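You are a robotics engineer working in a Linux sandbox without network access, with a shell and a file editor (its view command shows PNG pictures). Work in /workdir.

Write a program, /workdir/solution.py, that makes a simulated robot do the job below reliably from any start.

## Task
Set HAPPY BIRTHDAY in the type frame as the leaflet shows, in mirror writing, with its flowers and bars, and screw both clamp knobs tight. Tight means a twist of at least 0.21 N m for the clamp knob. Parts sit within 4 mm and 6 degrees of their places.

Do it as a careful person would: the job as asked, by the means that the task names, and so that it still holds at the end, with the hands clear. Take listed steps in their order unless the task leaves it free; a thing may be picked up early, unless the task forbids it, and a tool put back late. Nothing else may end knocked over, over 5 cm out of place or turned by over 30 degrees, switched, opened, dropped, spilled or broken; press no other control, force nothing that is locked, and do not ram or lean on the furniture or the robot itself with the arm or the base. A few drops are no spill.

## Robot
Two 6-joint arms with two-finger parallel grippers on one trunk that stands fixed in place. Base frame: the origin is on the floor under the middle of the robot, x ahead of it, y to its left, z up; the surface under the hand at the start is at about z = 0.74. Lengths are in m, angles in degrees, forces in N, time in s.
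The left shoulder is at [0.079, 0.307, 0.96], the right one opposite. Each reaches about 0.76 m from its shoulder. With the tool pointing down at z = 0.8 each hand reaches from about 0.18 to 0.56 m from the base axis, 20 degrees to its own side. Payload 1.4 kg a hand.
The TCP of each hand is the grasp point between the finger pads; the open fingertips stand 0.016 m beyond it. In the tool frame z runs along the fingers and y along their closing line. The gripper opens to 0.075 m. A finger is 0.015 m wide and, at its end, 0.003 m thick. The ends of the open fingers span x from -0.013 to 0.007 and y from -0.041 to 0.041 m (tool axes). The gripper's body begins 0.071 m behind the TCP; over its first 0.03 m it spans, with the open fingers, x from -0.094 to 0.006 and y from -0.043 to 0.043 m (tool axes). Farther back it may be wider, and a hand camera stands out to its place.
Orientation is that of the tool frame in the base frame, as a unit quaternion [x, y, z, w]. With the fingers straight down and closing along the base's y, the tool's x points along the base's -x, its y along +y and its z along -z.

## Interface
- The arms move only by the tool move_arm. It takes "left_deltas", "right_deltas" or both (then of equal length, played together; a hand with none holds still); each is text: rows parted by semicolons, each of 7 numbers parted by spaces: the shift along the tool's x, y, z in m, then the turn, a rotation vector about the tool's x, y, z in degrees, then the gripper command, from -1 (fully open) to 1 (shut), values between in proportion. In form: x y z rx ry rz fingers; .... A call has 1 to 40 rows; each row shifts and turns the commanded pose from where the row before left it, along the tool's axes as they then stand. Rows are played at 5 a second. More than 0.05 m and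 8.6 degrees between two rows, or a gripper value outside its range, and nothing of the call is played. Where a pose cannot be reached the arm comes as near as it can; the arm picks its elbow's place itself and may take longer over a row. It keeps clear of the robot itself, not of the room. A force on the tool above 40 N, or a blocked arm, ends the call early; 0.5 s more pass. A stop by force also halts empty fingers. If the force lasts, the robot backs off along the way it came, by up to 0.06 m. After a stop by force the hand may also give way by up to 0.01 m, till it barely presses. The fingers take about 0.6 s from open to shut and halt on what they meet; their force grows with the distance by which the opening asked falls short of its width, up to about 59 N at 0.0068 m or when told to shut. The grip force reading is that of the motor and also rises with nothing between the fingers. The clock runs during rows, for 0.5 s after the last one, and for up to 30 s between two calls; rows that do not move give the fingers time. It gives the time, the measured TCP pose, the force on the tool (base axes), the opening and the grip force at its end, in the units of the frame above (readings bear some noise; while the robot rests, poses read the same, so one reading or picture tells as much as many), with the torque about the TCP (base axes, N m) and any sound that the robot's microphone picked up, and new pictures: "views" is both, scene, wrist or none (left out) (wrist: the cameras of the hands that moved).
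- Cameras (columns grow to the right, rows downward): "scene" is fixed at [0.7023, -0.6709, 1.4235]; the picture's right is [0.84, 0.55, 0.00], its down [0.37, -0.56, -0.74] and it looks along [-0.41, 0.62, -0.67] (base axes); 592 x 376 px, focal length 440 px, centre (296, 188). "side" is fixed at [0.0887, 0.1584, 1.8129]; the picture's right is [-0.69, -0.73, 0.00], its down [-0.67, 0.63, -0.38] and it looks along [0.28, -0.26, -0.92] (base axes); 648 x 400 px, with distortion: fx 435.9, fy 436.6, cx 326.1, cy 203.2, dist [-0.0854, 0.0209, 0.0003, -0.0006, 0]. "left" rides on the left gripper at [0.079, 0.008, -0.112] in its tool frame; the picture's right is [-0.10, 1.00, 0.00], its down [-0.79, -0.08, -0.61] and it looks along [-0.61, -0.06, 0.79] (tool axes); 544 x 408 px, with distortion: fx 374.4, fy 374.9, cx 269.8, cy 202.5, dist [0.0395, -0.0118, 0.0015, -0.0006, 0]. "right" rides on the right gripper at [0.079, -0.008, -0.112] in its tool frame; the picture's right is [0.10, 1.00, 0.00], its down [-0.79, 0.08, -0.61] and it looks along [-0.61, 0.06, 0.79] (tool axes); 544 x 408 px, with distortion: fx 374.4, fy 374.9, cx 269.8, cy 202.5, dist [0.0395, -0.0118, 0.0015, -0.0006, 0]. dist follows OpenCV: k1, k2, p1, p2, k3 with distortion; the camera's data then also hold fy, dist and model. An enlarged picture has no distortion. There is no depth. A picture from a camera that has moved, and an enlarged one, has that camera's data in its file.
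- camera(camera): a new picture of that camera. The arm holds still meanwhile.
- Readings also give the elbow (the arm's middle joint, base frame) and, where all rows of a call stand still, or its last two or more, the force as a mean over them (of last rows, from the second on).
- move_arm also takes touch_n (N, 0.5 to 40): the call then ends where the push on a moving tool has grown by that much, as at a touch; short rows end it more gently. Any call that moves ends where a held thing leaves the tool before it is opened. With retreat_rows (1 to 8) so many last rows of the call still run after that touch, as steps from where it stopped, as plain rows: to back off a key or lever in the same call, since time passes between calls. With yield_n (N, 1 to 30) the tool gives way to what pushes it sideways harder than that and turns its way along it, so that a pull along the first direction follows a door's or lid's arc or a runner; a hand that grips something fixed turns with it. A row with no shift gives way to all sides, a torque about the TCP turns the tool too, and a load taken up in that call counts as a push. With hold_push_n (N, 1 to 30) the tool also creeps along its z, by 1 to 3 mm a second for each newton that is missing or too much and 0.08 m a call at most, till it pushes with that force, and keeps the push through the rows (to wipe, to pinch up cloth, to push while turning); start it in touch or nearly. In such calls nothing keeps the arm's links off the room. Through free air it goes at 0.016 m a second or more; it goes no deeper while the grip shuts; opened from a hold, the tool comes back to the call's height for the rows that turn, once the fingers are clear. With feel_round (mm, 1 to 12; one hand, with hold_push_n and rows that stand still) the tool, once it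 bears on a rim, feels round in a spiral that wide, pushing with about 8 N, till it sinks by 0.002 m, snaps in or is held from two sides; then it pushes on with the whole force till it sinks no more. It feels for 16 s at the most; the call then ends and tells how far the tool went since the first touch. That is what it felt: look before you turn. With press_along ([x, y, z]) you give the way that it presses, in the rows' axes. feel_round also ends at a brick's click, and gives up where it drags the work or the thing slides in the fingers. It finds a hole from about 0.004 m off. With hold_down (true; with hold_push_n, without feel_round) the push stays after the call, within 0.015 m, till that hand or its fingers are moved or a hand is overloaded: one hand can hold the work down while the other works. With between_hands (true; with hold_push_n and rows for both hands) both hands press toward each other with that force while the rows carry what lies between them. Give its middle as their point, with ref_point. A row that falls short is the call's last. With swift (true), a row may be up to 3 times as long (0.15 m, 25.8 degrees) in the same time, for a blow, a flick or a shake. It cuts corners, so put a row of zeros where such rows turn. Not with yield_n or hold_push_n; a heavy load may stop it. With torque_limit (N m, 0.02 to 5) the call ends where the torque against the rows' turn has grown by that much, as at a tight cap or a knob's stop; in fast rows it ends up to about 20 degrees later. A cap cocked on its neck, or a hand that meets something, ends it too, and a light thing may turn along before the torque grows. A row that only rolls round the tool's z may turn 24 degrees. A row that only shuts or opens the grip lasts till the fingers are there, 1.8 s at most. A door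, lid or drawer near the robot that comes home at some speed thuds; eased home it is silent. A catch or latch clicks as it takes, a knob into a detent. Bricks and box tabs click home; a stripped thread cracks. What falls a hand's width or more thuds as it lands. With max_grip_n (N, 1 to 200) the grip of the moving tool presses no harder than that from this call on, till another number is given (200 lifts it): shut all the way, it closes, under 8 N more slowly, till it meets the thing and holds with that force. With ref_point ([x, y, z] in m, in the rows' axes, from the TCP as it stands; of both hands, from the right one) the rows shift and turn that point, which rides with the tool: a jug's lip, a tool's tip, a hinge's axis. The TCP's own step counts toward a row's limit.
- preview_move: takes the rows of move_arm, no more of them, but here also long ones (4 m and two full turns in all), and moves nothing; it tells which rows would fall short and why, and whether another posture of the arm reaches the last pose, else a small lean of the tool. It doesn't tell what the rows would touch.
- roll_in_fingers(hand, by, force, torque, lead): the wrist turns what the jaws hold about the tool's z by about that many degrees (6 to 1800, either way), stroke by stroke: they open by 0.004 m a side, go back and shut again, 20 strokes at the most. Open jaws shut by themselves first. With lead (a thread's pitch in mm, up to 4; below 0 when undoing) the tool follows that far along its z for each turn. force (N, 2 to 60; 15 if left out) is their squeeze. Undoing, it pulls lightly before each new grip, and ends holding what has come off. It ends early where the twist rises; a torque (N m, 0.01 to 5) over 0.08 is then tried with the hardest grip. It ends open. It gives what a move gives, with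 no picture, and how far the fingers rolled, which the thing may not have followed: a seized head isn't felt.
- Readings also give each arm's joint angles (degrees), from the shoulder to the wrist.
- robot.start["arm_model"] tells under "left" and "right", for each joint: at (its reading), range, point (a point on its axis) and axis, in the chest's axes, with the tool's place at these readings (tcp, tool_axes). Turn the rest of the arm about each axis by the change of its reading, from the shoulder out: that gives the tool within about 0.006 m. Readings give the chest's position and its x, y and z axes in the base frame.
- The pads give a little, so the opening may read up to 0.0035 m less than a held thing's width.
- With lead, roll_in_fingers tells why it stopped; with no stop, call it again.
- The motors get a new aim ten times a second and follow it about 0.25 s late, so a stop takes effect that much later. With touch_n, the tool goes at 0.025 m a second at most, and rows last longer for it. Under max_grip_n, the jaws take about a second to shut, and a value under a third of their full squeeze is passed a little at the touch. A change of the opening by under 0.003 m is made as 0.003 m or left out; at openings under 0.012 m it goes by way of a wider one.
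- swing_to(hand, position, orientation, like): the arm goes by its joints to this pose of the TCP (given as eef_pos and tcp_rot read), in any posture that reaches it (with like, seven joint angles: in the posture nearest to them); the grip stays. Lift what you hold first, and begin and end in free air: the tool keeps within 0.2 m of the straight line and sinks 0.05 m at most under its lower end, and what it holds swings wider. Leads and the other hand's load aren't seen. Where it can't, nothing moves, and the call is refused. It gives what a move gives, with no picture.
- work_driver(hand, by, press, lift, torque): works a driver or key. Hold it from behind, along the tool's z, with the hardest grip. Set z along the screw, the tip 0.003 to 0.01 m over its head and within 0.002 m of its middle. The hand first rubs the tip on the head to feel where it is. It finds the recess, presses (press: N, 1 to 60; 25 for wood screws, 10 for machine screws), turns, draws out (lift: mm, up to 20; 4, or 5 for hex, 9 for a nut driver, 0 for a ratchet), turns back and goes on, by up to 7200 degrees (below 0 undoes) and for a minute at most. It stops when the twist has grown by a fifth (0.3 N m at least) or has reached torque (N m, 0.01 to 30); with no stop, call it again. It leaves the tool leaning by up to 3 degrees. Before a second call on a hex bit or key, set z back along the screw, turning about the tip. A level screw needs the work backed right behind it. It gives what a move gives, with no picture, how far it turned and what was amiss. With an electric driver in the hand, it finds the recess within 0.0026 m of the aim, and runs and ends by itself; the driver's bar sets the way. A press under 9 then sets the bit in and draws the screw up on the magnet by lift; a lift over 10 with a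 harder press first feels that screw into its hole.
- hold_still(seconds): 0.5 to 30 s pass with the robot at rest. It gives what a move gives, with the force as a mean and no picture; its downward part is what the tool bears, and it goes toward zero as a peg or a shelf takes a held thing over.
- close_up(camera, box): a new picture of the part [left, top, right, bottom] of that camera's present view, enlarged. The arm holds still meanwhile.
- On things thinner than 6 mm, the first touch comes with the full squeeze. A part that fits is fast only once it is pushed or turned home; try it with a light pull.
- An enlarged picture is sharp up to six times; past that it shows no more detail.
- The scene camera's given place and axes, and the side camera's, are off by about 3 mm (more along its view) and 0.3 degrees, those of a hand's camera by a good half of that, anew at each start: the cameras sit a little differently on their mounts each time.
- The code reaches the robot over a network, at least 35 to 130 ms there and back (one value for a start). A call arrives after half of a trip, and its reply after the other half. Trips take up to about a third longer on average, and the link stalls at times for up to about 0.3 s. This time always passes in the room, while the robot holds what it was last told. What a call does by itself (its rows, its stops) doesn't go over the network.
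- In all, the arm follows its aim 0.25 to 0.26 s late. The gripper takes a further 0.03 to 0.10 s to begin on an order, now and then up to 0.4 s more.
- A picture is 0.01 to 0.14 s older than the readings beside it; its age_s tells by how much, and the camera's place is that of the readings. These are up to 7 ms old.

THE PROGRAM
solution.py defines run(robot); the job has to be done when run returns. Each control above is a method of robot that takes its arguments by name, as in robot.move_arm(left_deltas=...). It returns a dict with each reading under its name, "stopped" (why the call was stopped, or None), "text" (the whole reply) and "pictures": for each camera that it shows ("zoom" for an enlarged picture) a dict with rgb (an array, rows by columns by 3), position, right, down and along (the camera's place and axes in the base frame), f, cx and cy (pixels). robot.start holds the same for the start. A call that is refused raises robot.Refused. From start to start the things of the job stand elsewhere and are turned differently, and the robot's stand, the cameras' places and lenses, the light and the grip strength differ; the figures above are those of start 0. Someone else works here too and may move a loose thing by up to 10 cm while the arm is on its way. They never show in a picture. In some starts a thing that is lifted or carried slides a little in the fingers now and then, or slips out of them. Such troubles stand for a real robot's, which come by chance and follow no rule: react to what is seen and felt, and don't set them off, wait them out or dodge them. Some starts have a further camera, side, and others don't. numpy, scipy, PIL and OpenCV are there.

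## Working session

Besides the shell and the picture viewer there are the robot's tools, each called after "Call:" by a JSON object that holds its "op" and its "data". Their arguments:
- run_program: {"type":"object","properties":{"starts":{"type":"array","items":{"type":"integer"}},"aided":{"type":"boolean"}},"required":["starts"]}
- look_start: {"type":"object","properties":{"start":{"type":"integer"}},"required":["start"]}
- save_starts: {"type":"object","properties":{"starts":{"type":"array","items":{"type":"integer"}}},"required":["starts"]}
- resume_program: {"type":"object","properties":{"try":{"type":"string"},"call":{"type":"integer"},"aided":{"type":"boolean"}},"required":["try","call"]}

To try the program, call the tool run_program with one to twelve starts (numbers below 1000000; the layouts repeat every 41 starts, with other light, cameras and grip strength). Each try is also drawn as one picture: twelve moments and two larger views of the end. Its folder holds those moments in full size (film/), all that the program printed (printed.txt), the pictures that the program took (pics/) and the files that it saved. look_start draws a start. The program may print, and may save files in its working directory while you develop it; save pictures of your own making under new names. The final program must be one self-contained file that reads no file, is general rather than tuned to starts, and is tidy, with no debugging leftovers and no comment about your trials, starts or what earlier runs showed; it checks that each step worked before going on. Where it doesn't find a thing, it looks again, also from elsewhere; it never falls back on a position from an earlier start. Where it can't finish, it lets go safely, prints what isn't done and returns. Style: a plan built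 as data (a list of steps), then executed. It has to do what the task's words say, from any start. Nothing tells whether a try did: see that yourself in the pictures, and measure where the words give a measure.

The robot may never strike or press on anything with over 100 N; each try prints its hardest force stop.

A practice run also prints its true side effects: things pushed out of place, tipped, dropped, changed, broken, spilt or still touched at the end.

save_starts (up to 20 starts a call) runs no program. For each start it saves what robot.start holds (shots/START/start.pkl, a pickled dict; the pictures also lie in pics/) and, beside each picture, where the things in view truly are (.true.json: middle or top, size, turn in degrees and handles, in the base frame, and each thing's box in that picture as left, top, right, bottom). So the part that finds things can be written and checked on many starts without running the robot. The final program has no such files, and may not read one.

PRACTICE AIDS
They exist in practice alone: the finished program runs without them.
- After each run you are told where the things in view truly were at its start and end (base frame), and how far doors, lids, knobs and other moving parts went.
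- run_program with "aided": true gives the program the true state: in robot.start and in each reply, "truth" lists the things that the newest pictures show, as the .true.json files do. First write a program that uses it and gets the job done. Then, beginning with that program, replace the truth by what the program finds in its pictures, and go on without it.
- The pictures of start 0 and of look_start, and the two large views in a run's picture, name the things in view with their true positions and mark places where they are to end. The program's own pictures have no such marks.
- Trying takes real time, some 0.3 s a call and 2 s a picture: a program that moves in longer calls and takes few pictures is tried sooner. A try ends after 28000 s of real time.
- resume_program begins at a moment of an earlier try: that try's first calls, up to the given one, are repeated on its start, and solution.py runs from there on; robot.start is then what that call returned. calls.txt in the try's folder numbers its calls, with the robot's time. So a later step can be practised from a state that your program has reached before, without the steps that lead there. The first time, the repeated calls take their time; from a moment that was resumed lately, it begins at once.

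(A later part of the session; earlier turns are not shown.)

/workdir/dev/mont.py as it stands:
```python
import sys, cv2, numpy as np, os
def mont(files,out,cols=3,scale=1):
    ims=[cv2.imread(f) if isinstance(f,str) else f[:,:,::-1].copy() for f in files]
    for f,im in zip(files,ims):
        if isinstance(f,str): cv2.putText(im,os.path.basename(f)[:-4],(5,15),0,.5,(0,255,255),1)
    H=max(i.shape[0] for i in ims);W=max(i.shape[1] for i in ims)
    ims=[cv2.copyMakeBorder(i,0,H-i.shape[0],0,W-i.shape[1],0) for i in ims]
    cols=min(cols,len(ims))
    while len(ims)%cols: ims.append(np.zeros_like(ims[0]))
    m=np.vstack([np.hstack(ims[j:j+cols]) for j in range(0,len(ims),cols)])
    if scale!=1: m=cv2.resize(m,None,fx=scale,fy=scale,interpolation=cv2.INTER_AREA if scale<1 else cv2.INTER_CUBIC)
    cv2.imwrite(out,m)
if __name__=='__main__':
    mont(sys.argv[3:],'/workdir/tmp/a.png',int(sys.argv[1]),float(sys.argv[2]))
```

```bash
cd /workdir; grep "probe\|stroke \|TROUB\|knob p" runs/016_start1/out.txt | cut -c1-110 | tail -42; echo; grep -v "grasp \[\|scan\|pick \|put miss\|STOPPED" runs/016_start4/out.txt | cut -c1-170 | head -75
```

```text
 429  1084 probe 38 37.2 [0.04, -0.05, 0.05] 0.0 []
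 430  1085 probe 35 34.3 [0.07, -0.04, 0.09] 0.0 []
 431  1087 probe 32 31.4 [0.09, -0.01, 0.07] 0.0 []
 432  1089 probe 29 28.5 [0.14, -0.03, 0.03] 0.0 []
 433  1091 probe 26 24.9 [0.1, -0.03, 0.05] 0.0 []
 434  1093 probe 23 22.1 [0.11, -0.04, 0.06] 0.0 []
 435  1095 probe 20 19.3 [0.1, -0.03, 0.06] 0.0 []
 436  1096 probe 17 16.1 [0.06, -0.04, 0.08] 0.0 []
 437  1098 probe 14 13.2 [0.08, -0.03, 0.06] 0.0 []
 461  1132 knob pressed [104. -96.] [-54.893  50.208  26.783]
 463  1141 knob pulled [-57.594  48.696  26.517] [0.009 0.759 0.387] [-2.1, -0.6, -10.3]
 470  1161 stroke False 27.0 -34 [  92. -144.] -0.05 stopped in row 21 (left hand): the torque grew by the amo
 475  1176 stroke True 27.0 43 [92. 42.] 0.03 None
 482  1193 stroke False 26.8 -141 [  92. -144.] 0.07 None
 487  1213 stroke False 26.2 -142 [  92. -144.] 0.05 None
 493  1235 stroke False 25.7 -142 [  92. -144.] 0.09 None
 498  1255 stroke False 25.1 -142 [  92. -144.] 0.06 None
 504  1275 stroke False 24.5 -142 [  92. -144.] 0.08 None
 509  1294 stroke False 23.9 -78 [  92. -144.] -0.07 stopped in row 27 (left hand): the torque grew by the amo
 515  1312 stroke True 23.9 44 [92. 42.] 0.08 None
 521  1327 stroke False 23.7 -141 [  92. -144.] 0.06 None
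 526  1346 stroke False 23.2 -140 [  92. -144.] 0.22 None
 534  1370 stroke False 22.6 -140 [  92. -144.] 0.24 None
 543  1394 stroke False 22.0 -141 [  92. -144.] 0.26 None
 548  1413 stroke False 21.4 -140 [  92. -144.] 0.24 None
 553  1433 stroke False 20.8 -141 [  92. -144.] 0.26 None
 559  1452 stroke False 20.2 -141 [  92. -144.] 0.26 None
 567  1476 stroke False 19.6 -141 [  92. -144.] 0.24 None
 572  1497 stroke False 19.0 -141 [  92. -144.] 0.28 None
 581  1520 stroke False 18.4 -141 [  92. -144.] 0.29 None
 582  1521 TROUBLE screw knob 2 tight the knob does not come tight
 592  1539 stroke False 17.8 90 [  92. -144.] -0.14 stopped in row 3 (left hand): the torque grew by the amoun
 598  1549 stroke True 17.8 79 [92. 42.] -0.04 stopped in row 15 (left hand): the torque grew by the amount as
 602  1554 == probe
 612  1567 probe 74 71.4 [0.0, 0.19, -0.26] 0.0247 []
 613  1569 probe 76 72.9 [-0.01, 0.17, -0.35] 0.0247 []
 614  1570 probe 78 75.0 [0.04, 0.08, -0.32] 0.0247 []
 615  1572 probe 80 76.8 [-0.01, 0.0, -0.33] 0.0247 []
 616  1574 probe 82 78.7 [-0.05, -0.09, -0.34] 0.0247 []
 617  1576 probe 84 81.1 [0.04, -0.02, -0.3] 0.0247 []
 618  1578 probe 86 83.3 [-0.02, -0.16, -0.29] 0.0247 []
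 619  1580 probe 88 85.5 [-0.03, -0.05, -0.23] 0.0247 []

   0     0 == find the type frame
  23    59 frame [ 0.559 -0.052  0.74 ] easel [(np.float64(0.6877397200990151), array([0.767, 0.037]), np.float64(-0.14180800172453925))]
  23    59 == find the parts
  56   154 == fetch the parts behind the frame
  56   154 fetch Y [ 0.699 -0.017] (np.float64(27.9687816075832), 'right', array([-0.755, -0.136, -0.642]), 6.278402777777778)
  66   176   width 0.029 0.0323 51.8
  76   189   put set  [ 2.7 -0.1  4.6  0.3 -0.8  0.1]
  77   192   put down [ 3.1 -0.7  6.2  0.  -0.8 -0.1]
  80   195   lies False [0. 0. 0. 0. 0. 0.]
  88   208 fetch R [0.703 0.064] (np.float64(26.974727221635852), 'left', array([-0.669,  0.35 , -0.656]), 3.945069444444445)
  95   224   width 0.0353 0.03836914467321751 52.2
 101   232   put set  [ 0.7  0.5 -0.5 -0.3 -0.   0.2]
 102   235   put down [ 0.8  1.1  1.6  0.3 -0.2 -0. ]
 105   238   lies False [ 0.1  0.  -0.  -0.  -0.  -0. ]
 107   242 fetch bar [0.627 0.197] (np.float64(14.916861808788443), 'left', array([ 0.036, -0.205, -0.978]), 2.4722222222222223)
 112   250   width 0.0171 0.022400000000000003 52.4
 118   259   put set  [ 0.9  1.5  0.4 -0.1 -0.3  0.3]
 119   261   put down [ 0.7  1.   0.2 -0.1 -0.1  0.1]
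 122   264   lies False [-0.  0.  0.  0. -0. -0.]
 124   267 fetch bar [0.676 0.191] (np.float64(39.800983280622916), 'left', array([-0.378, -0.333, -0.864]), 5.045555555555556)
 124   267 drag bar left [0.679 0.19  0.755] [0.621 0.205 0.755] [ 0.669  0.    -0.743] [-0.743  0.    -0.669]
 129   280   stroked [ 5.7 -2.  -2.3 -0.4 -1.2 -0. ]
 133   285 fetch bar [0.618 0.195] (np.float64(20.779992324468154), 'left', array([-0.659, -0.116, -0.743]), 1.7969444444444447)
 138   295   width 0.0171 0.020000000000000004 52.4
 145   306   put set  [ 0.4 -1.1  0.5 -0.4 -0.3 -0.4]
 146   308   put down [-0.7  0.   0.6 -0.   0.2  0.1]
 149   311   lies False [ 0.1 -0.  -0.  -0.   0.  -0. ]
 151   315 fetch knob [ 0.766 -0.339] None
 151   315 drag knob right [ 0.769 -0.339  0.763] [ 0.709 -0.339  0.763] [ 0.866  0.    -0.5  ] [-0.5    0.    -0.866]
 159   336   stroked [ -0.5  -0.2 -11.1   0.1   0.2  -0.1]
 161   338 fetch knob [ 0.761 -0.34 ] None
 161   338 drag knob right [ 0.764 -0.34   0.763] [ 0.704 -0.34   0.763] [ 0.866  0.    -0.5  ] [-0.5    0.    -0.866]
 167   351   stroked [-0.7 -0.9 -9.1 -0.   0.4 -0.1]
 169   353 fetch knob [ 0.765 -0.338] None
 169   353 drag knob right [ 0.768 -0.338  0.763] [ 0.708 -0.338  0.763] [ 0.866  0.    -0.5  ] [-0.5    0.    -0.866]
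 175   366   stroked [ -0.6  -0.6 -10.6  -0.    0.3  -0. ]
 177   368 fetch knob [ 0.759 -0.339] None
 177   368 drag knob right [ 0.762 -0.339  0.763] [ 0.702 -0.339  0.763] [ 0.866  0.    -0.5  ] [-0.5    0.    -0.866]
 183   380   stroked [-0.6 -0.9 -8.8 -0.2  0.1 -0.3]
 185   383 fetch knob [ 0.76  -0.339] None
 185   383 drag knob right [ 0.763 -0.339  0.763] [ 0.703 -0.339  0.763] [ 0.866  0.    -0.5  ] [-0.5    0.    -0.866]
 190   394   stroked [-0.1  0.2 -9.1 -0.   0.4  0.1]
 192   396 fetch knob [ 0.759 -0.339] None
 192   396 drag knob right [ 0.762 -0.339  0.763] [ 0.702 -0.339  0.763] [ 0.866  0.    -0.5  ] [-0.5    0.    -0.866]
 198   409   stroked [ 1.   0.6 -9.1 -0.  -0.1  0.1]
 200   411 fetch knob [ 0.756 -0.339] (np.float64(24.20176913911121), 'right', array([ 0.764, -0.064, -0.642]), 3.278402777777778)
 207   422   width 0.0245 0.0274 52.1
 213   430   put set  [ 0.3  0.3  0.5  0.  -0.   0. ]
 214   433   put down [-0.1  0.1  1.1  0.   0.   0. ]
 217   436   lies True [ 3.5 -0.6  0.  -0.  -0.   0.6]
 217   436 == lay the clamp bar
 217   436 move clamp right cost 0.8 direct  [ 0.609 -0.415] [ 0.     7.134 32.356] [-0.    -0.5   -0.866] 0.041499999999999995
 222   443   width 0.0234 0.0235 52.0
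 228   451   put set  [-0.7 -0.5  0.4  0.   0.1 -0.1]
 234   459   put set  [-0.2 -0.2  1.  -0.2  0.4  0. ]
 235   463   put down [ 4.6  5.1  4.8  0.7 -0.8  0.3]
 238   467   lies True [ 8.3 -0.3  0.2 -0.  -0.   0.7]
 241   479   inspected 0.0018363915408179787 [ 7.9 -0.8  0.3  0.  -0.   0.8]
 241   479 == start knob 1 on its stud
 241   479 move knob right cost 6.8 direct  [ 0.494 -0.215] [-1.794  0.    29.931] [ 0.174  0.    -0.985] 0.043
 247   495   width 0.0245 0.025 52.1
 253   504   put set  [ 0.5 -0.4  0.1  0.1  0.2 -0. ]
 257   509   put set  [-0.2  0.3 -1.2  0.3  0.2  0. ]
 258   511   put down [ 0.5  0.3  3.   0.2 -0.1 -0. ]
 258   511 knob pressed [136. -92.] [-54.744 -49.747  26.03 ]
 260   521 knob pulled [-57.076 -46.736  25.36 ] [-0.293 -1.203  1.156] [-4.1, -1.1, -8.7]
 262   524 == screw knob 1 tight
 270   540 stroke False 27.0 118 [136. -92.] -0.06 stopped in row 7 (right hand): the torque grew by the amount asked; the commanded pose is now the measured one
 279   558 stroke True 27.0 88 [136.  86.] 0.08 None
 283   574 stroke False 26.9 -89 [136. -92.] 0.08 None
 288   591 stroke False 26.3 -89 [136. -92.] 0.05 None
 293   610 stroke False 25.7 -89 [136. -92.] 0.05 None
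 298   623 stroke False 25.2 126 [136. -92.] -0.08 stopped in row 6 (right hand): the torque grew by the amount asked; the commanded pose is now the measured one
 304   636 stroke True 25.1 89 [136.  86.] 0.07 None
 308   651 stroke False 25.0 -88 [136. -92.] 0.08 None
```

```bash
cd /workdir; grep "probe\|stroke \|TROUB\|knob p\|==" runs/016_start4/out.txt | cut -c1-100 | awk 'NR>14' | awk '{printf "%s %s %s %s %s %s %s %s %s %s %s %s\n",$1,$3,$4,$5,$6,$7,$8,$9,$10,$11,$12,$13}' | cut -c1-70 | head -120 | column -c 220; python3 dev/mont.py 3 0.55 runs/016_start4/o0{080,105,122,155,159,267}.jpg 2>&1 | tail -1; ls runs/016_start4 | grep "o01[5-6]\|o02[67]"
```

```text
AttributeError: 'NoneType' object has no attribute 'shape'
o0151.jpg
o0154.jpg
o0161.jpg
o0163.jpg
o0169.jpg
o0264.jpg
o0273.jpgbash: column: command not found
```

```bash
cd /workdir; grep "probe\|stroke \|TROUB\|knob p\|==" runs/016_start4/out.txt | awk 'NR>14' | sed 's/stopped in row/ST/; s/(.*//; s/stroke//; s/  */ /g' | cut -c1-58 | paste - - - | head -50; python3 dev/mont.py 3 0.55 runs/016_start4/o0{080,105,122,154,161,273}.jpg
```

```text
 304 636 True 25.1 89 [136. 86.] 0.07 None	 308 651 False 25.0 -88 [136. -92.] 0.08 None	 313 670 False 24.5 -89 [136. -92.] 0.01 None
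 319 689 False 23.9 -89 [136. -92.] 0.06 None	 324 708 False 23.3 -89 [136. -92.] 0.06 None	 330 728 False 22.7 -87 [136. -92.] 0.33 None
 339 751 False 22.2 -88 [136. -92.] 0.18 None	 347 774 False 21.6 -89 [136. -92.] 0.14 None	 355 797 False 21.0 -89 [136. -92.] 0.17 None
 363 814 TROUBLE screw knob 1 tight the knob is not on its	 371 823 False 20.5 133 [136. -92.] -0.25 ST 4 	 380 840 True 20.5 90 [136. 86.] 0.35 None
 385 855 False 20.3 -89 [136. -92.] 0.23 None	 390 872 False 19.8 -88 [136. -92.] 0.24 None	 395 891 False 19.2 -89 [136. -92.] 0.25 None
 400 910 False 18.6 -89 [136. -92.] 0.21 None	 409 933 False 18.0 -89 [136. -92.] 0.25 None	 417 955 False 17.5 -89 [136. -92.] 0.25 None
 425 978 False 16.9 -89 [136. -92.] 0.31 None	 432 998 False 16.3 -89 [136. -92.] 0.27 None	 440 1020 False 15.8 -89 [136. -92.] 0.26 None
 447 1042 False 15.2 -89 [136. -92.] 0.26 None	 454 1065 False 14.6 -89 [136. -92.] 0.25 None	 460 1086 False 14.1 -89 [136. -92.] 0.25 None
 468 1108 False 13.5 -89 [136. -92.] 0.24 None	 477 1130 False 12.9 -89 [136. -92.] 0.29 None	 485 1153 False 12.3 -89 [136. -92.] 0.27 None
 490 1165 False 11.8 131 [136. -92.] -0.25 ST 4 	 495 1177 True 11.8 89 [136. 86.] 0.41 None	 500 1191 False 11.7 -89 [136. -92.] 0.3 None
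 501 1192 TROUBLE screw knob 1 tight the knob does not com	 514 1215 False 11.1 122 [136. -92.] -0.13 ST 5 	 522 1231 True 11.1 88 [136. 86.] 0.47 None
 530 1243 False 11.0 128 [136. -92.] -0.25 ST 5 	 539 1260 True 11.0 90 [136. 86.] 0.35 None	 547 1278 False 10.8 -88 [136. -92.] 0.26 None
 552 1297 False 10.3 -88 [136. -92.] 0.3 None	 561 1320 False 9.7 -89 [136. -92.] 0.25 None	 567 1340 False 9.1 -89 [136. -92.] 0.26 None
 572 1358 False 8.6 -89 [136. -92.] 0.3 None	 577 1376 False 8.0 -89 [136. -92.] 0.27 None	 585 1395 False 7.4 37 [136. -92.] 0.01 ST 16 
 597 1415 True 7.4 122 [136. 86.] 0.05 ST 13 	 601 1419 == probe	 611 1432 probe 113 113.6 [-0.02, 0.24, 0.39] 0.0262 []
 612 1434 probe 110 111.7 [-0.01, 0.09, 0.7] 0.0262 []	 613 1436 probe 107 108.2 [0.01, 0.08, 0.62] 0.0266 []	 614 1438 probe 104 104.9 [-0.02, 0.03, 0.64] 0.0266 []
 615 1440 probe 101 101.7 [-0.02, 0.11, 0.46] 0.0269 []	 616 1442 probe 98 98.2 [-0.02, 0.06, 0.39] 0.0269 []	 617 1443 probe 95 94.8 [-0.01, 0.07, 0.34] 0.0266 []
 618 1445 probe 92 91.1 [0.03, 0.1, 0.2] 0.0266 []	 619 1447 probe 89 87.3 [-0.06, 0.17, 0.09] 0.0259 []	 620 1449 probe 86 84.2 [0.03, 0.01, 0.01] 0.0255 []
 621 1451 probe 83 81.7 [-0.01, -0.01, 0.13] 0.0252 []	 622 1452 probe 80 79.5 [0.07, -0.05, 0.28] 0.0252 []	 623 1454 probe 77 77.6 [-0.01, 0.04, 0.47] 0.0248 []
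 624 1456 probe 74 75.4 [-0.04, 0.14, 0.58] 0.0252 []	 626 1459 == start knob 2 on its stud	 650 1495 knob pressed [108. -40.] [-57.143 49.769 31.348]
 652 1502 knob pulled [-46.1 61.165 25.463] [1.03 0.113 7.	 664 1522 knob pressed [108. -40.] [-55.239 50.713 27.358]	 666 1530 knob pulled [-56.927 51.4 27.406] [ 0.219 -0.043
 668 1532 == screw knob 2 tight	 674 1552 False 27.0 -40 [108. -40.] 0.1 None	 678 1562 False 26.6 99 [108. -40.] -0.08 ST 5 
 686 1571 TROUBLE screw knob 2 tight the knob is not on it	 694 1585 False 26.6 -40 [108. -40.] 0.11 None	 698 1594 False 26.3 95 [108. -40.] -0.08 ST 5 
 706 1604 TROUBLE screw knob 2 tight the knob is not on it	 716 1622 False 26.2 -36 [108. -36.] 0.1 None	 724 1643 False 25.9 -36 [108. -36.] 0.1 None
 728 1658 False 25.5 -37 [108. -36.] 0.1 None	 736 1679 False 25.2 -36 [108. -36.] 0.08 None	 740 1695 False 24.8 -37 [108. -36.] 0.08 None
 748 1717 False 24.4 -37 [108. -36.] 0.07 None	 753 1726 False 24.1 95 [108. -36.] -0.07 ST 5 	 761 1737 TROUBLE screw knob 2 tight the knob is not on it
 771 1755 False 24.1 -36 [108. -36.] 0.08 None	 779 1776 False 23.7 -36 [108. -36.] 0.08 None	 783 1791 False 23.4 -36 [108. -36.] 0.09 None
 792 1812 False 23.0 -36 [108. -36.] 0.05 None	 796 1826 False 22.6 -36 [108. -36.] 0.11 None	 802 1840 TROUBLE screw knob 2 tight the knob is not on it
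 810 1854 False 22.3 13 [108. -36.] -0.24 ST 17 	 819 1874 True 22.3 63 [108. 58.] 0.49 None	 823 1884 False 22.2 -32 [108. -36.] 0.36 None
 832 1901 False 21.8 84 [108. -36.] 0.01 ST 6 	 842 1919 True 21.8 60 [108. 58.] 0.59 None	 847 1927 False 21.7 106 [108. -36.] -0.1 ST 3 
 852 1933 True 21.7 107 [108. 58.] 0.04 ST 5 	 856 1937 == probe	 863 1946 probe 90 87.8 [0.0, -0.3, -0.36] 0.0245 []
 864 1948 probe 92 90.3 [-0.06, -0.24, -0.36] 0.0245 []	 865 1949 probe 94 91.5 [-0.05, 0.03, -0.34] 0.0245 []	 866 1951 probe 96 93.9 [-0.12, -0.04, -0.39] 0.0245 []
 867 1953 probe 98 96.1 [0.01, -0.19, -0.28] 0.0245 []	 868 1955 probe 100 97.6 [-0.05, 0.06, -0.31] 0.0245 []	 869 1957 probe 102 99.9 [-0.16, 0.05, -0.3] 0.0245 []
 870 1958 probe 104 101.6 [-0.12, 0.1, -0.27] 0.0245 []	 872 1961 == take the hands clear	
```

View /workdir/tmp/a.png

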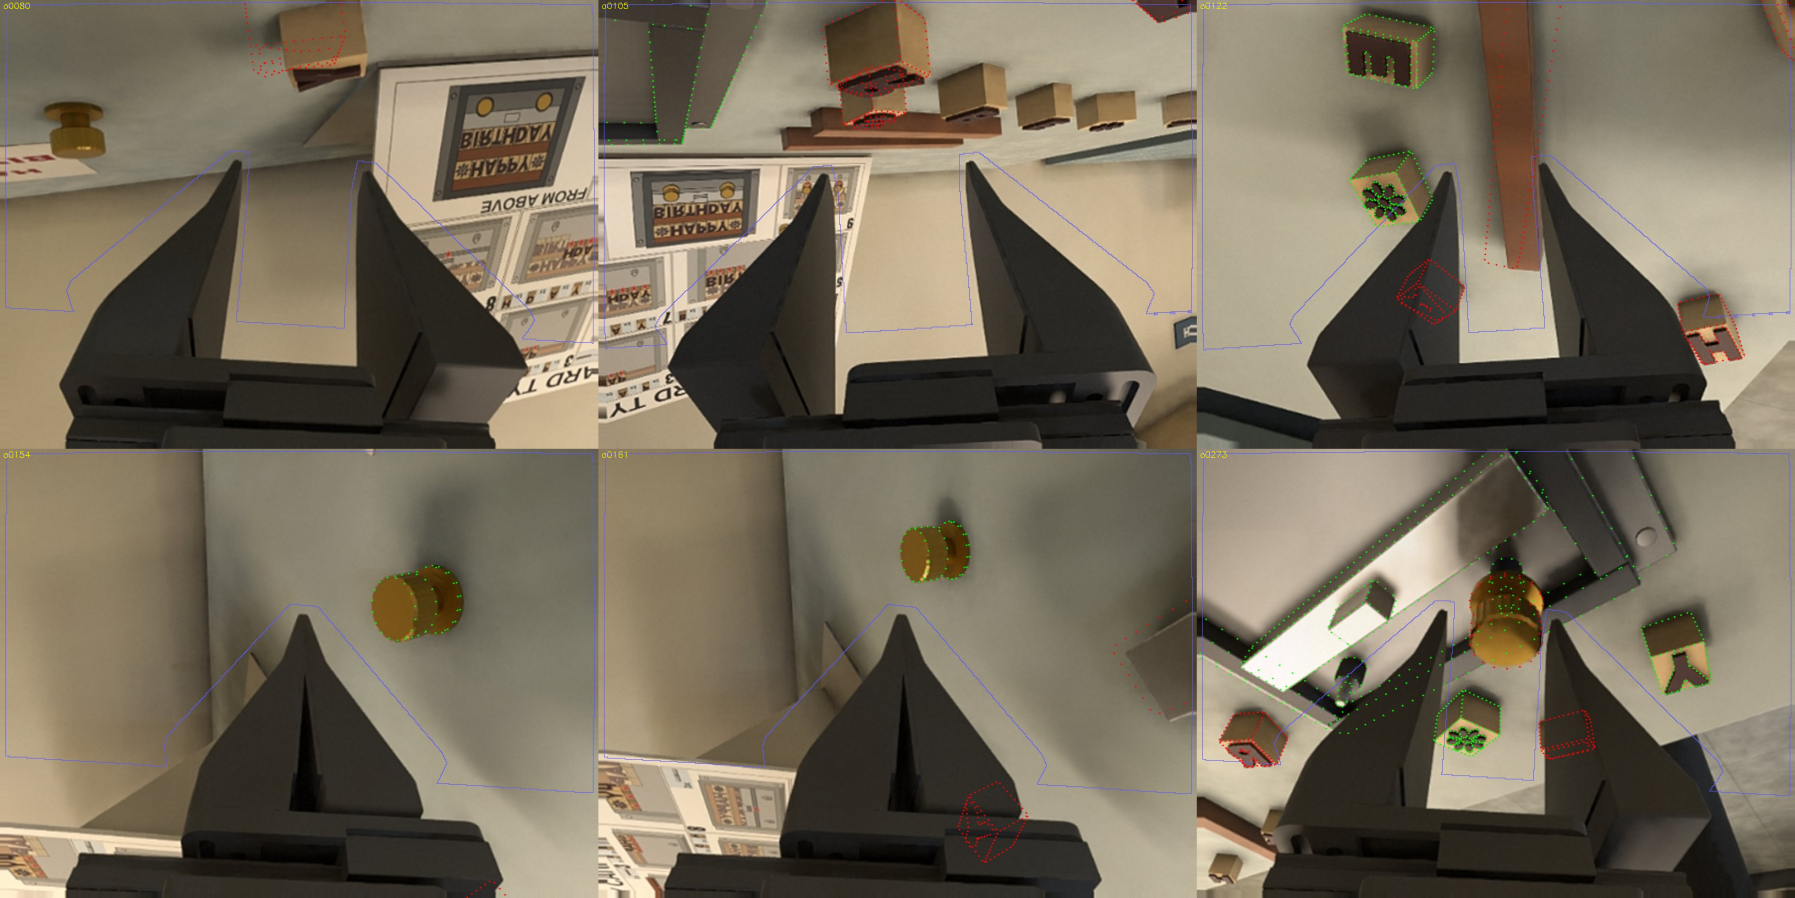

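```bash
cd /workdir && wc -l src/*.py dev/*.py && cat src/a_geo.py src/b_shapes.py
```

```text
   166 src/a_geo.py
   182 src/b_shapes.py
   278 src/c_vision.py
   324 src/d_world.py
   235 src/e_arm.py
   298 src/f_plan.py
   502 src/g_job.py
    39 dev/again.py
    27 dev/e1.py
    58 dev/e2.py
    45 dev/e3.py
    31 dev/e4.py
    26 dev/e5.py
     7 dev/full.py
    61 dev/kin.py
    17 dev/load.py
    14 dev/mont.py
    31 dev/ortho.py
    47 dev/rec.py
    42 dev/replay.py
    62 dev/shapes.py
    96 dev/trk.py
    24 dev/x1.py
     7 dev/x2.py
    22 dev/x3.py
    19 dev/x4.py
    13 dev/x5.py
    68 dev/x6.py
    13 dev/x7.py
  2754 total
"""Set HAPPY BIRTHDAY in the type frame as the leaflet shows and screw both clamp knobs tight.

The job is a list of steps (PLAN, at the end of the file). Every picture feeds one filter that
holds the places of the things and the errors of the arms; every move is aimed through it.
"""
import itertools
from collections import Counter
from dataclasses import dataclass

import cv2
import numpy as np
from scipy.spatial import ConvexHull
from scipy.spatial.transform import Rotation

MM, DEG = 1e-3, np.pi / 180
X, Y, Z = np.eye(3)
TABLE = 0.74
WORK_AREA = np.array([[0.12, -0.65], [0.88, 0.70]])


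# ---------------------------------------------------------------- poses

def unit(v):
    return v / np.linalg.norm(v, axis=-1, keepdims=True)


def rot(v):
    return cv2.Rodrigues(np.array(v, float))[0]


def rotvec(R):
    return Rotation.from_matrix(R).as_rotvec()


def skew(v):
    return np.array([[0, -v[2], v[1]], [v[2], 0, -v[0]], [-v[1], v[0], 0]])


def pose(R, p=(0, 0, 0)):
    T = np.eye(4)
    T[:3, :3], T[:3, 3] = R, p
    return T


def shift(p):
    return pose(np.eye(3), p)


def turn(v, about=np.zeros(3)):
    R = rot(v)
    return pose(R, about - R @ about)


def flat(x, y, yaw, z=TABLE):
    return pose(rot(yaw * Z), (x, y, z))


def inv(T):
    return pose(T[:3, :3].T, -T[:3, :3].T @ T[:3, 3])


def apply(T, points):
    return points @ T[:3, :3].T + T[:3, 3]


def nudge(T, d):
    """T shifted by d[:3] and turned by d[3:] about its own origin, in base axes."""
    return pose(rot(d[3:]) @ T[:3, :3], T[:3, 3] + d[:3])


def offset(A, B):
    """The nudge that takes A to B."""
    return np.r_[B[:3, 3] - A[:3, 3], rotvec(B[:3, :3] @ A[:3, :3].T)]


def carry(d):
    """Matrix that takes a nudge over to a point d further on the same body."""
    A = np.eye(6)
    A[:3, 3:] = -skew(d)
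    return A


def heading(T):
    return np.arctan2(T[1, 0] - T[0, 1], T[0, 0] + T[1, 1])


def spread(mm, degrees):
    return np.r_[np.ones(3) * mm * MM, np.ones(3) * degrees * DEG]


def grid(*axes):
    return np.stack(np.meshgrid(*axes, indexing='ij'), -1).reshape(-1, len(axes))


# ---------------------------------------------------------------- kinematics

SIDE = {'left': 1, 'right': -1}
LOW = np.array([-148, -88, 2, -88, 2, -118]) * DEG
HIGH = np.array([173, 118, 175, 88, 178, 118]) * DEG
UPPER_ARM, FOREARM, BEND = 0.264, np.hypot(0.245, 0.06), np.arctan2(0.06, 0.245)


def shoulder(hand):
    return np.array([0.06, 0.3 * SIDE[hand], 0.96])


def chain(hand, q):
    """The tool's pose, and a point on each joint and its axis."""
    s = SIDE[hand]
    points = shoulder(hand) + [[0, 0, 0], [.02, 0, 0], [.02, 0, .264], [-.04, 0, .509], [-.04, 0, .583], [-.04, 0, .583]]
    axes = np.array([-s * Z, Y, Y, Y, -s * X, Y])
    tool = pose(np.array([X, s * Z, -s * Y]).T, points[5] + [0.044, -0.1663 * s, 0])
    M = np.eye(4)
    for j in range(6):
        step = turn(axes[j] * q[j], points[j])
        points[j], axes[j] = apply(M, points[j]), M[:3, :3] @ axes[j]
        M = M @ step
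    return M @ tool, points, axes


def fk(hand, q):
    return chain(hand, q)[0]


def jacobian(hand, q):
    T, points, axes = chain(hand, q)
    return np.vstack([np.cross(axes, T[:3, 3] - points).T, axes.T])


def ik(hand, T):
    """Joint angles for a pose or a stack of poses; out of reach, the elbow comes out straight."""
    s, x, z = SIDE[hand], T[..., :3, 0], T[..., :3, 2]
    wrist = T[..., :3, 3] - 0.044 * x - 0.1663 * z - shoulder(hand)
    azimuth = np.arctan2(wrist[..., 1], wrist[..., 0])
    out = np.stack([np.cos(azimuth), np.sin(azimuth), 0 * azimuth], -1)
    pitch = np.arctan2((z * out).sum(-1), z[..., 2]) % (2 * np.pi)
    swivel = np.arccos(np.clip(-s * np.cross(out, z)[..., 2], -1, 1))
    r = (wrist * out).sum(-1) - 0.02 - 0.074 * np.sin(pitch)
    h = wrist[..., 2] - 0.074 * np.cos(pitch)
    elbow = np.arccos(np.clip((r * r + h * h - UPPER_ARM ** 2 - FOREARM ** 2) / (2 * UPPER_ARM * FOREARM), -1, 1))
    lift = np.arctan2(r, h) - np.arctan2(FOREARM * np.sin(elbow), UPPER_ARM + FOREARM * np.cos(elbow))
    zero = np.cos(pitch)[..., None] * out - np.sin(pitch)[..., None] * Z
    roll = -s * np.arctan2((np.cross(zero, x) * z).sum(-1), (zero * x).sum(-1))
    return np.stack([-s * azimuth, lift, elbow + BEND, pitch - lift - elbow - BEND, swivel, roll], -1)


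def strain(q):
    """A cost that grows toward the joint limits and a straight elbow; infinite past them."""
    limit = np.minimum(q - LOW, HIGH - q).min(-1) / DEG
    elbow = (q[..., 2] - BEND) / DEG
    cost = (np.maximum(0, 14 - limit) / 7) ** 2 + (np.maximum(0, 65 - elbow) / 20) ** 2
    return np.where((limit > 5) & (elbow > 18), cost, np.inf)


def weight_torques(hand, q, load):
    T, points, axes = chain(hand, q)
    centres = np.vstack([(points[1:4] + points[2:5]) / 2, apply(T, np.array([[-.044, 0, -.13], [-.03, 0, -.085], [0, 0, .02]]))])
    weights = np.array([11.8, 9.8, 4.4, 3.4, 5.9, load])
    return np.array([np.cross(Z, weights[max(j - 1, 0):] @ (centres[max(j - 1, 0):] - points[j])) @ axes[j] for j in range(6)])


def downward(p, yaw=0.0, lean=0.0):
    """A tool pose with the fingers down, turned by yaw, its tips swung away from its camera by lean."""
    return pose(rot(yaw * Z) @ rot(-lean * Y) @ np.diag([-1.0, 1, -1]), p)


# ---------------------------------------------------------------- shapes

WARM, INK, ANY, NONE = range(4)
DEPTH, WOOD, RELIEF = 29.9 * MM, 20.4 * MM, 22.7 * MM
WIDTH = dict(zip('*HAPYBIRTDSEN', np.array([27, 22, 24, 19, 23, 20, 12, 21.4, 18, 21, 19.5, 18.5, 23.4]) * MM))
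GLYPHS = {
    'H': '-9.7,-12.5 -3.5,-12.5 -3.5,-3.2 3.5,-3.2 3.5,-12.5 9.7,-12.5 9.7,12.5 3.5,12.5 3.5,3.3 -3.5,3.3 -3.5,12.5 -9.7,12.5',
    'A': '-10.8,-12.5 -4.4,-12.5 -3.5,-9.1 3.5,-9.1 4.4,-12.5 10.8,-12.5 3.7,12.5 -3.7,12.5|0,5.5 2.2,-3.3 -2.2,-3.3',
    'P': '-8.2,4 -7.5,-.5 -5.6,-3.2 -2.6,-4.4 2.1,-4.4 2.1,-12.5 8.2,-12.5 8.2,12.5 -2.6,12.5 -5.6,11.3 -7.5,8.6'
         '|2.1,6.6 2.1,1.4 -1,1.4 -2.1,4 -1,6.6',
    'Y': '-3,-12.5 3,-12.5 3,-2.6 10.1,12.5 3.6,12.5 0,4.4 -3.6,12.5 -10.1,12.5 -3,-2.6',
    'B': '-5.5,.6 -8,-2 -8.7,-5.5 -7.7,-9.9 -4.2,-12.5 8.7,-12.5 8.7,12.5 -3.6,12.5 -7.4,10 -8.3,6 -7.6,2.7'
         '|2.7,7 2.7,2.8 -1.4,2.8 -2.2,4.9 -1.4,7|2.7,-2.5 2.7,-6.6 -1.9,-6.6 -2.8,-4.5 -1.9,-2.5',
    'I': '-3.1,-12.5 3.1,-12.5 3.1,12.5 -3.1,12.5',
    'R': '-9.2,-12.5 -2.5,-12.5 .6,-3.6 3.1,-3.6 3.1,-12.5 9.2,-12.5 9.2,12.5 -3.2,12.5 -6.5,11 -8.5,7.6 -8.8,3.5 -7.6,-.1 -5.5,-2.7'
         '|3.1,6.4 3.1,2.3 -1.6,2.3 -2.7,4.3 -1.6,6.4',
    'T': '-2.6,-12.5 2.6,-12.5 2.6,6 7.7,6 7.7,12.5 -7.7,12.5 -7.7,6 -2.6,6',
    'D': '-9.2,0 -8.6,-5 -6.8,-9.1 -3.7,-11.6 1,-12.5 9.2,-12.5 9.2,12.5 1,12.5 -3.7,11.6 -6.8,9.1 -8.6,5'
         '|3,6.5 3,-6.5 0,-6.4 -2.1,-4.7 -2.8,0 -2.1,4.7 0,6.4',
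    'S': '0,12.5 -4,11.8 -7,9.5 -8.3,3.9 -3,3.9 -2,6.4 1,6.7 2.2,5 1,3.9 -5,1.6 -7.4,-1 -8.1,-5 -6.9,-9.5 -4,-11.8 0,-12.5 '
         '3.8,-11.8 6.8,-9.3 7.9,-4.4 2.6,-4.4 1.4,-6.9 -1.6,-6.9 -2.3,-5.1 -.8,-4 5,-2.1 7.7,.6 8.3,4.5 6.9,9.6 4,11.9',
    'E': '8,-12.5 8,12.5 -7.7,12.5 -7.7,6.4 2.2,6.4 2.2,3.1 -6.2,3.1 -6.2,-2.8 2.2,-2.8 2.2,-6.4 -8,-6.4 -8,-12.5',
    'N': '-10.3,-12.5 -4.4,-12.5 4.2,.5 4.2,-12.5 10.3,-12.5 10.3,12.5 4.4,12.5 -4.2,-.5 -4.2,12.5 -10.3,12.5',
}
TWO_WAYS = {'*', 'H', 'I', 'S', 'N', 'bar', 'clamp'}
BAR = np.array([162, 18, 15]) * MM
CLAMP, HANDLE = np.array([162, 24, 13]) * MM, np.array([23.5, 12, 14]) * MM
KNOB_RADIUS, KNOB_HEAD, KNOB_TOP, FLANGE_RADIUS, FLANGE_TOP = np.array([12.5, 12, 22.7, 13.9, 1.5]) * MM
INSIDE = np.array([74.4, 81.9]) * MM
BED, RAIL, RAIL_TOP, POST_TOP, STUD_TOP = np.array([5.7, 12.4, 15.2, 18.9, 31]) * MM
STUDS = np.array([[-55.2, -50], [-55.2, 50]]) * MM
LEAFLET, LEAFLET_LEAN = np.array([0.42, 0.297]), 30 * DEG


def rectangle(length, width, centre=(0, 0)):
    return np.array([[-1, -1], [1, -1], [1, 1], [-1, 1]]) * [length / 2, width / 2] + centre


def circle(radius, centre=(0, 0), n=16):
    t = np.arange(n) * 2 * np.pi / n
    return np.c_[np.cos(t), np.sin(t)] * radius / np.cos(np.pi / n) + centre


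def glyph(kind):
    """Outlines of a block's raised mirror letter, each with the ink on its left."""
    if kind == '*':
        petal = (circle(0.95, n=10) * [3.9, 2.25] + [7.7, 0]) * MM
        return [petal @ rot(k * np.pi / 4 * Z)[:2, :2] for k in range(8)]
    loops = [np.array([p.split(',') for p in text.split()], np.float32) for text in GLYPHS[kind].split('|')]
    return [p[::1 if (cv2.contourArea(p, True) > 0) == (k == 0) else -1].astype(float) * MM for k, p in enumerate(loops)]


def prism(outline, low, high):
    return np.array([[*p, z] for z in (low, high) for p in outline])


def prism_edges(outline, low, high, look, step):
    """Rows of: point, stride, the normals of both faces, and how it looks as an outline and as a crease."""
    rows, crease = [], NONE if look == INK else ANY
    ahead = np.roll(outline, -1, 0) - outline
    outward = unit(np.c_[ahead[:, 1], -ahead[:, 0], 0 * ahead[:, 0]])
    for i, (a, side, normal) in enumerate(zip(outline, ahead, outward)):
        lines = [([*a, z], [*side, 0], up, crease) for z, up in ((low, -Z), (high, Z))]
        if look != INK:
            lines.append(([*a, low], (high - low) * Z, outward[i - 1], crease if len(outline) == 4 else NONE))
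        for start, span, other, inner in lines:
            n = max(1, round(np.linalg.norm(span) / step))
            stride = np.array(span) / n
            rows += [[*(start + stride * (k + 0.5)), *stride, *other, *normal, look, inner] for k in range(n)]
    return np.array(rows)


class Solids:
    """Convex bodies, each as the planes of its faces."""

    def __init__(self, bodies):
        self.bodies = list(bodies)
        self.planes = np.vstack(self.bodies + [np.zeros((0, 4))])
        self.starts = np.cumsum([0] + [len(b) for b in self.bodies])[:-1]

    @staticmethod
    def around(*corner_sets):
        return Solids(np.unique(ConvexHull(c).equations.round(7), axis=0) for c in corner_sets)

    @staticmethod
    def join(many):
        return Solids(b for solids in many for b in solids.bodies)

    def at(self, T):
        M = inv(T)
        return Solids(b @ M for b in self.bodies)

    def gap(self, points):
        """How far each point is from the nearest body; below zero inside."""
        if not self.bodies:
            return np.ones(len(points))
        return np.maximum.reduceat(points @ self.planes[:, :3].T + self.planes[:, 3], self.starts, 1).min(1)

    def hide(self, points, eye, grow):
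        """Which points are hidden from the eye."""
        if not self.bodies:
            return np.zeros(len(points), bool)
        out = points @ self.planes[:, :3].T + self.planes[:, 3] - grow
        rate = (eye - points) @ self.planes[:, :3].T + 1e-12
        enter = np.maximum.reduceat(np.where(rate < 0, -out / rate, 0), self.starts, 1)
        leave = np.minimum.reduceat(np.where(rate > 0, -out / rate, 1), self.starts, 1)
        return (leave > np.maximum(enter, 0)).any(1)


class Shape:
    def __init__(self, prisms, look, step, print_edges=()):
        self.hulls = [prism(*p) for p in prisms]
        self.solids = Solids.around(*self.hulls)
        self.corners = np.vstack(self.hulls)
        self.radius = np.linalg.norm(self.corners, axis=1).max()
        self.middle = (self.corners.min(0) + self.corners.max(0)) / 2
        self.edges = np.vstack([prism_edges(*p, look, step) for p in prisms] + list(print_edges))


def frame_prisms():
    (x, y), r = INSIDE, RAIL
    parts = [(rectangle(2 * (x + r), 222.4 * MM), 0, BED)]
    for s, stud in zip((-1, 1), STUDS):
        parts += [(rectangle(r, 2 * (y + r), (s * (x + r / 2), 0)), BED, RAIL_TOP),
                  (rectangle(2 * x, r, (0, s * (y + r / 2))), BED, RAIL_TOP),
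                  (circle(6.9 * MM, stud, 10), BED, POST_TOP), (circle(2.3 * MM, stud, 6), POST_TOP, STUD_TOP)]
    return parts


SHAPES = {kind: Shape([(rectangle(width, DEPTH), 0, WOOD)], WARM, 3 * MM,
                      [prism_edges(loop, WOOD, RELIEF, INK, 3 * MM) for loop in glyph(kind)])
          for kind, width in WIDTH.items()}
SHAPES['bar'] = Shape([(rectangle(*BAR[:2]), 0, BAR[2])], WARM, 4 * MM)
SHAPES['clamp'] = Shape([(rectangle(*CLAMP[:2]), 0, CLAMP[2]), (rectangle(*HANDLE[:2]), CLAMP[2], CLAMP[2] + HANDLE[2])], ANY, 4 * MM)
SHAPES['knob'] = Shape([(circle(FLANGE_RADIUS), 0, FLANGE_TOP), (circle(KNOB_RADIUS), KNOB_HEAD, KNOB_TOP)], WARM, 4 * MM)
SHAPES['frame'] = Shape(frame_prisms(), ANY, 8 * MM)
EASEL = Solids.around(np.array([[x, y, z] for y in (-LEAFLET[0] / 2, LEAFLET[0] / 2) for x, z in
                                ((-0.003, 0), (0.15, 0), (0.15, 0.265))]))
ROBOT_STAND = Solids.around(prism(rectangle(0.28, 0.9), 0.835, 0.893))

FINGERTIP = 0.016
FINGER = np.array([[x, y, z] for z, back, thick in ((FINGERTIP, -.004, .003), (-.006, -.026, .007), (-.05, -.07, .03))
                   for x in (back, .006) for y in (0, thick)])


def outline_points(corners, step):
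    """Points on the edges of a convex body."""
    faces = np.unique(ConvexHull(corners).equations.round(7), axis=0)
    on = (abs(corners @ faces[:, :3].T + faces[:, 3]) < 1e-6).astype(int)
    return np.unique(np.vstack([np.linspace(corners[a], corners[b], int(np.linalg.norm(corners[a] - corners[b]) / step) + 2)
                                for a, b in np.argwhere(np.triu(on @ on.T, 1) >= 2)]).round(5), axis=0)


FINGER_POINTS = np.vstack([outline_points(FINGER[:8], 5 * MM), outline_points(FINGER[4:], 15 * MM)])
PALM = prism(rectangle(0.09, 0.12, (-0.04, 0)), -0.12, -0.06)
CAMERA_POINTS = outline_points(prism(rectangle(0.028, 0.03, (0.084, 0)), -0.135, -0.102), 0.02)
HAND_POINTS = np.vstack([outline_points(PALM, 0.025), CAMERA_POINTS, prism(circle(0.04, (-0.044, 0), 8), -0.2, -0.14)])


def hand_points(*openings):
    return np.vstack([HAND_POINTS] + [(FINGER_POINTS + Y * w / 2) * [1, s, 1] for w in openings for s in (-1, 1)])


def stand_gap(tools):
    """How much nearer to the robot's stand the arm would go from each of these tool poses."""
    points = np.vstack([outline_points(PALM, 0.05), CAMERA_POINTS[::2], [[-0.044, 0, -0.17]]])
    margins = np.where(points[:, 0] > 0.05, 0.004, 0.029)
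    near = tools[..., 0, 3] < 0.4
    placed = np.einsum('nij,kj->nki', tools[near][:, :3, :3], points) + tools[near][:, None, :3, 3]
    gaps = np.ones(near.shape)
    gaps[near] = (ROBOT_STAND.gap(placed.reshape(-1, 3)).reshape(-1, len(points)) - margins).min(1)
    return gaps


def hand_camera(side):
    u, _, w = np.linalg.svd([[-.0972 * side, -.787, -.6095], [.9953, -.0768 * side, -.06 * side], [0, -.6125, .7905]])
    return pose(u @ w, [0.0789, 0.008 * side, -0.1125])


HAND_CAMERA = {hand: hand_camera(side) for hand, side in SIDE.items()}
```

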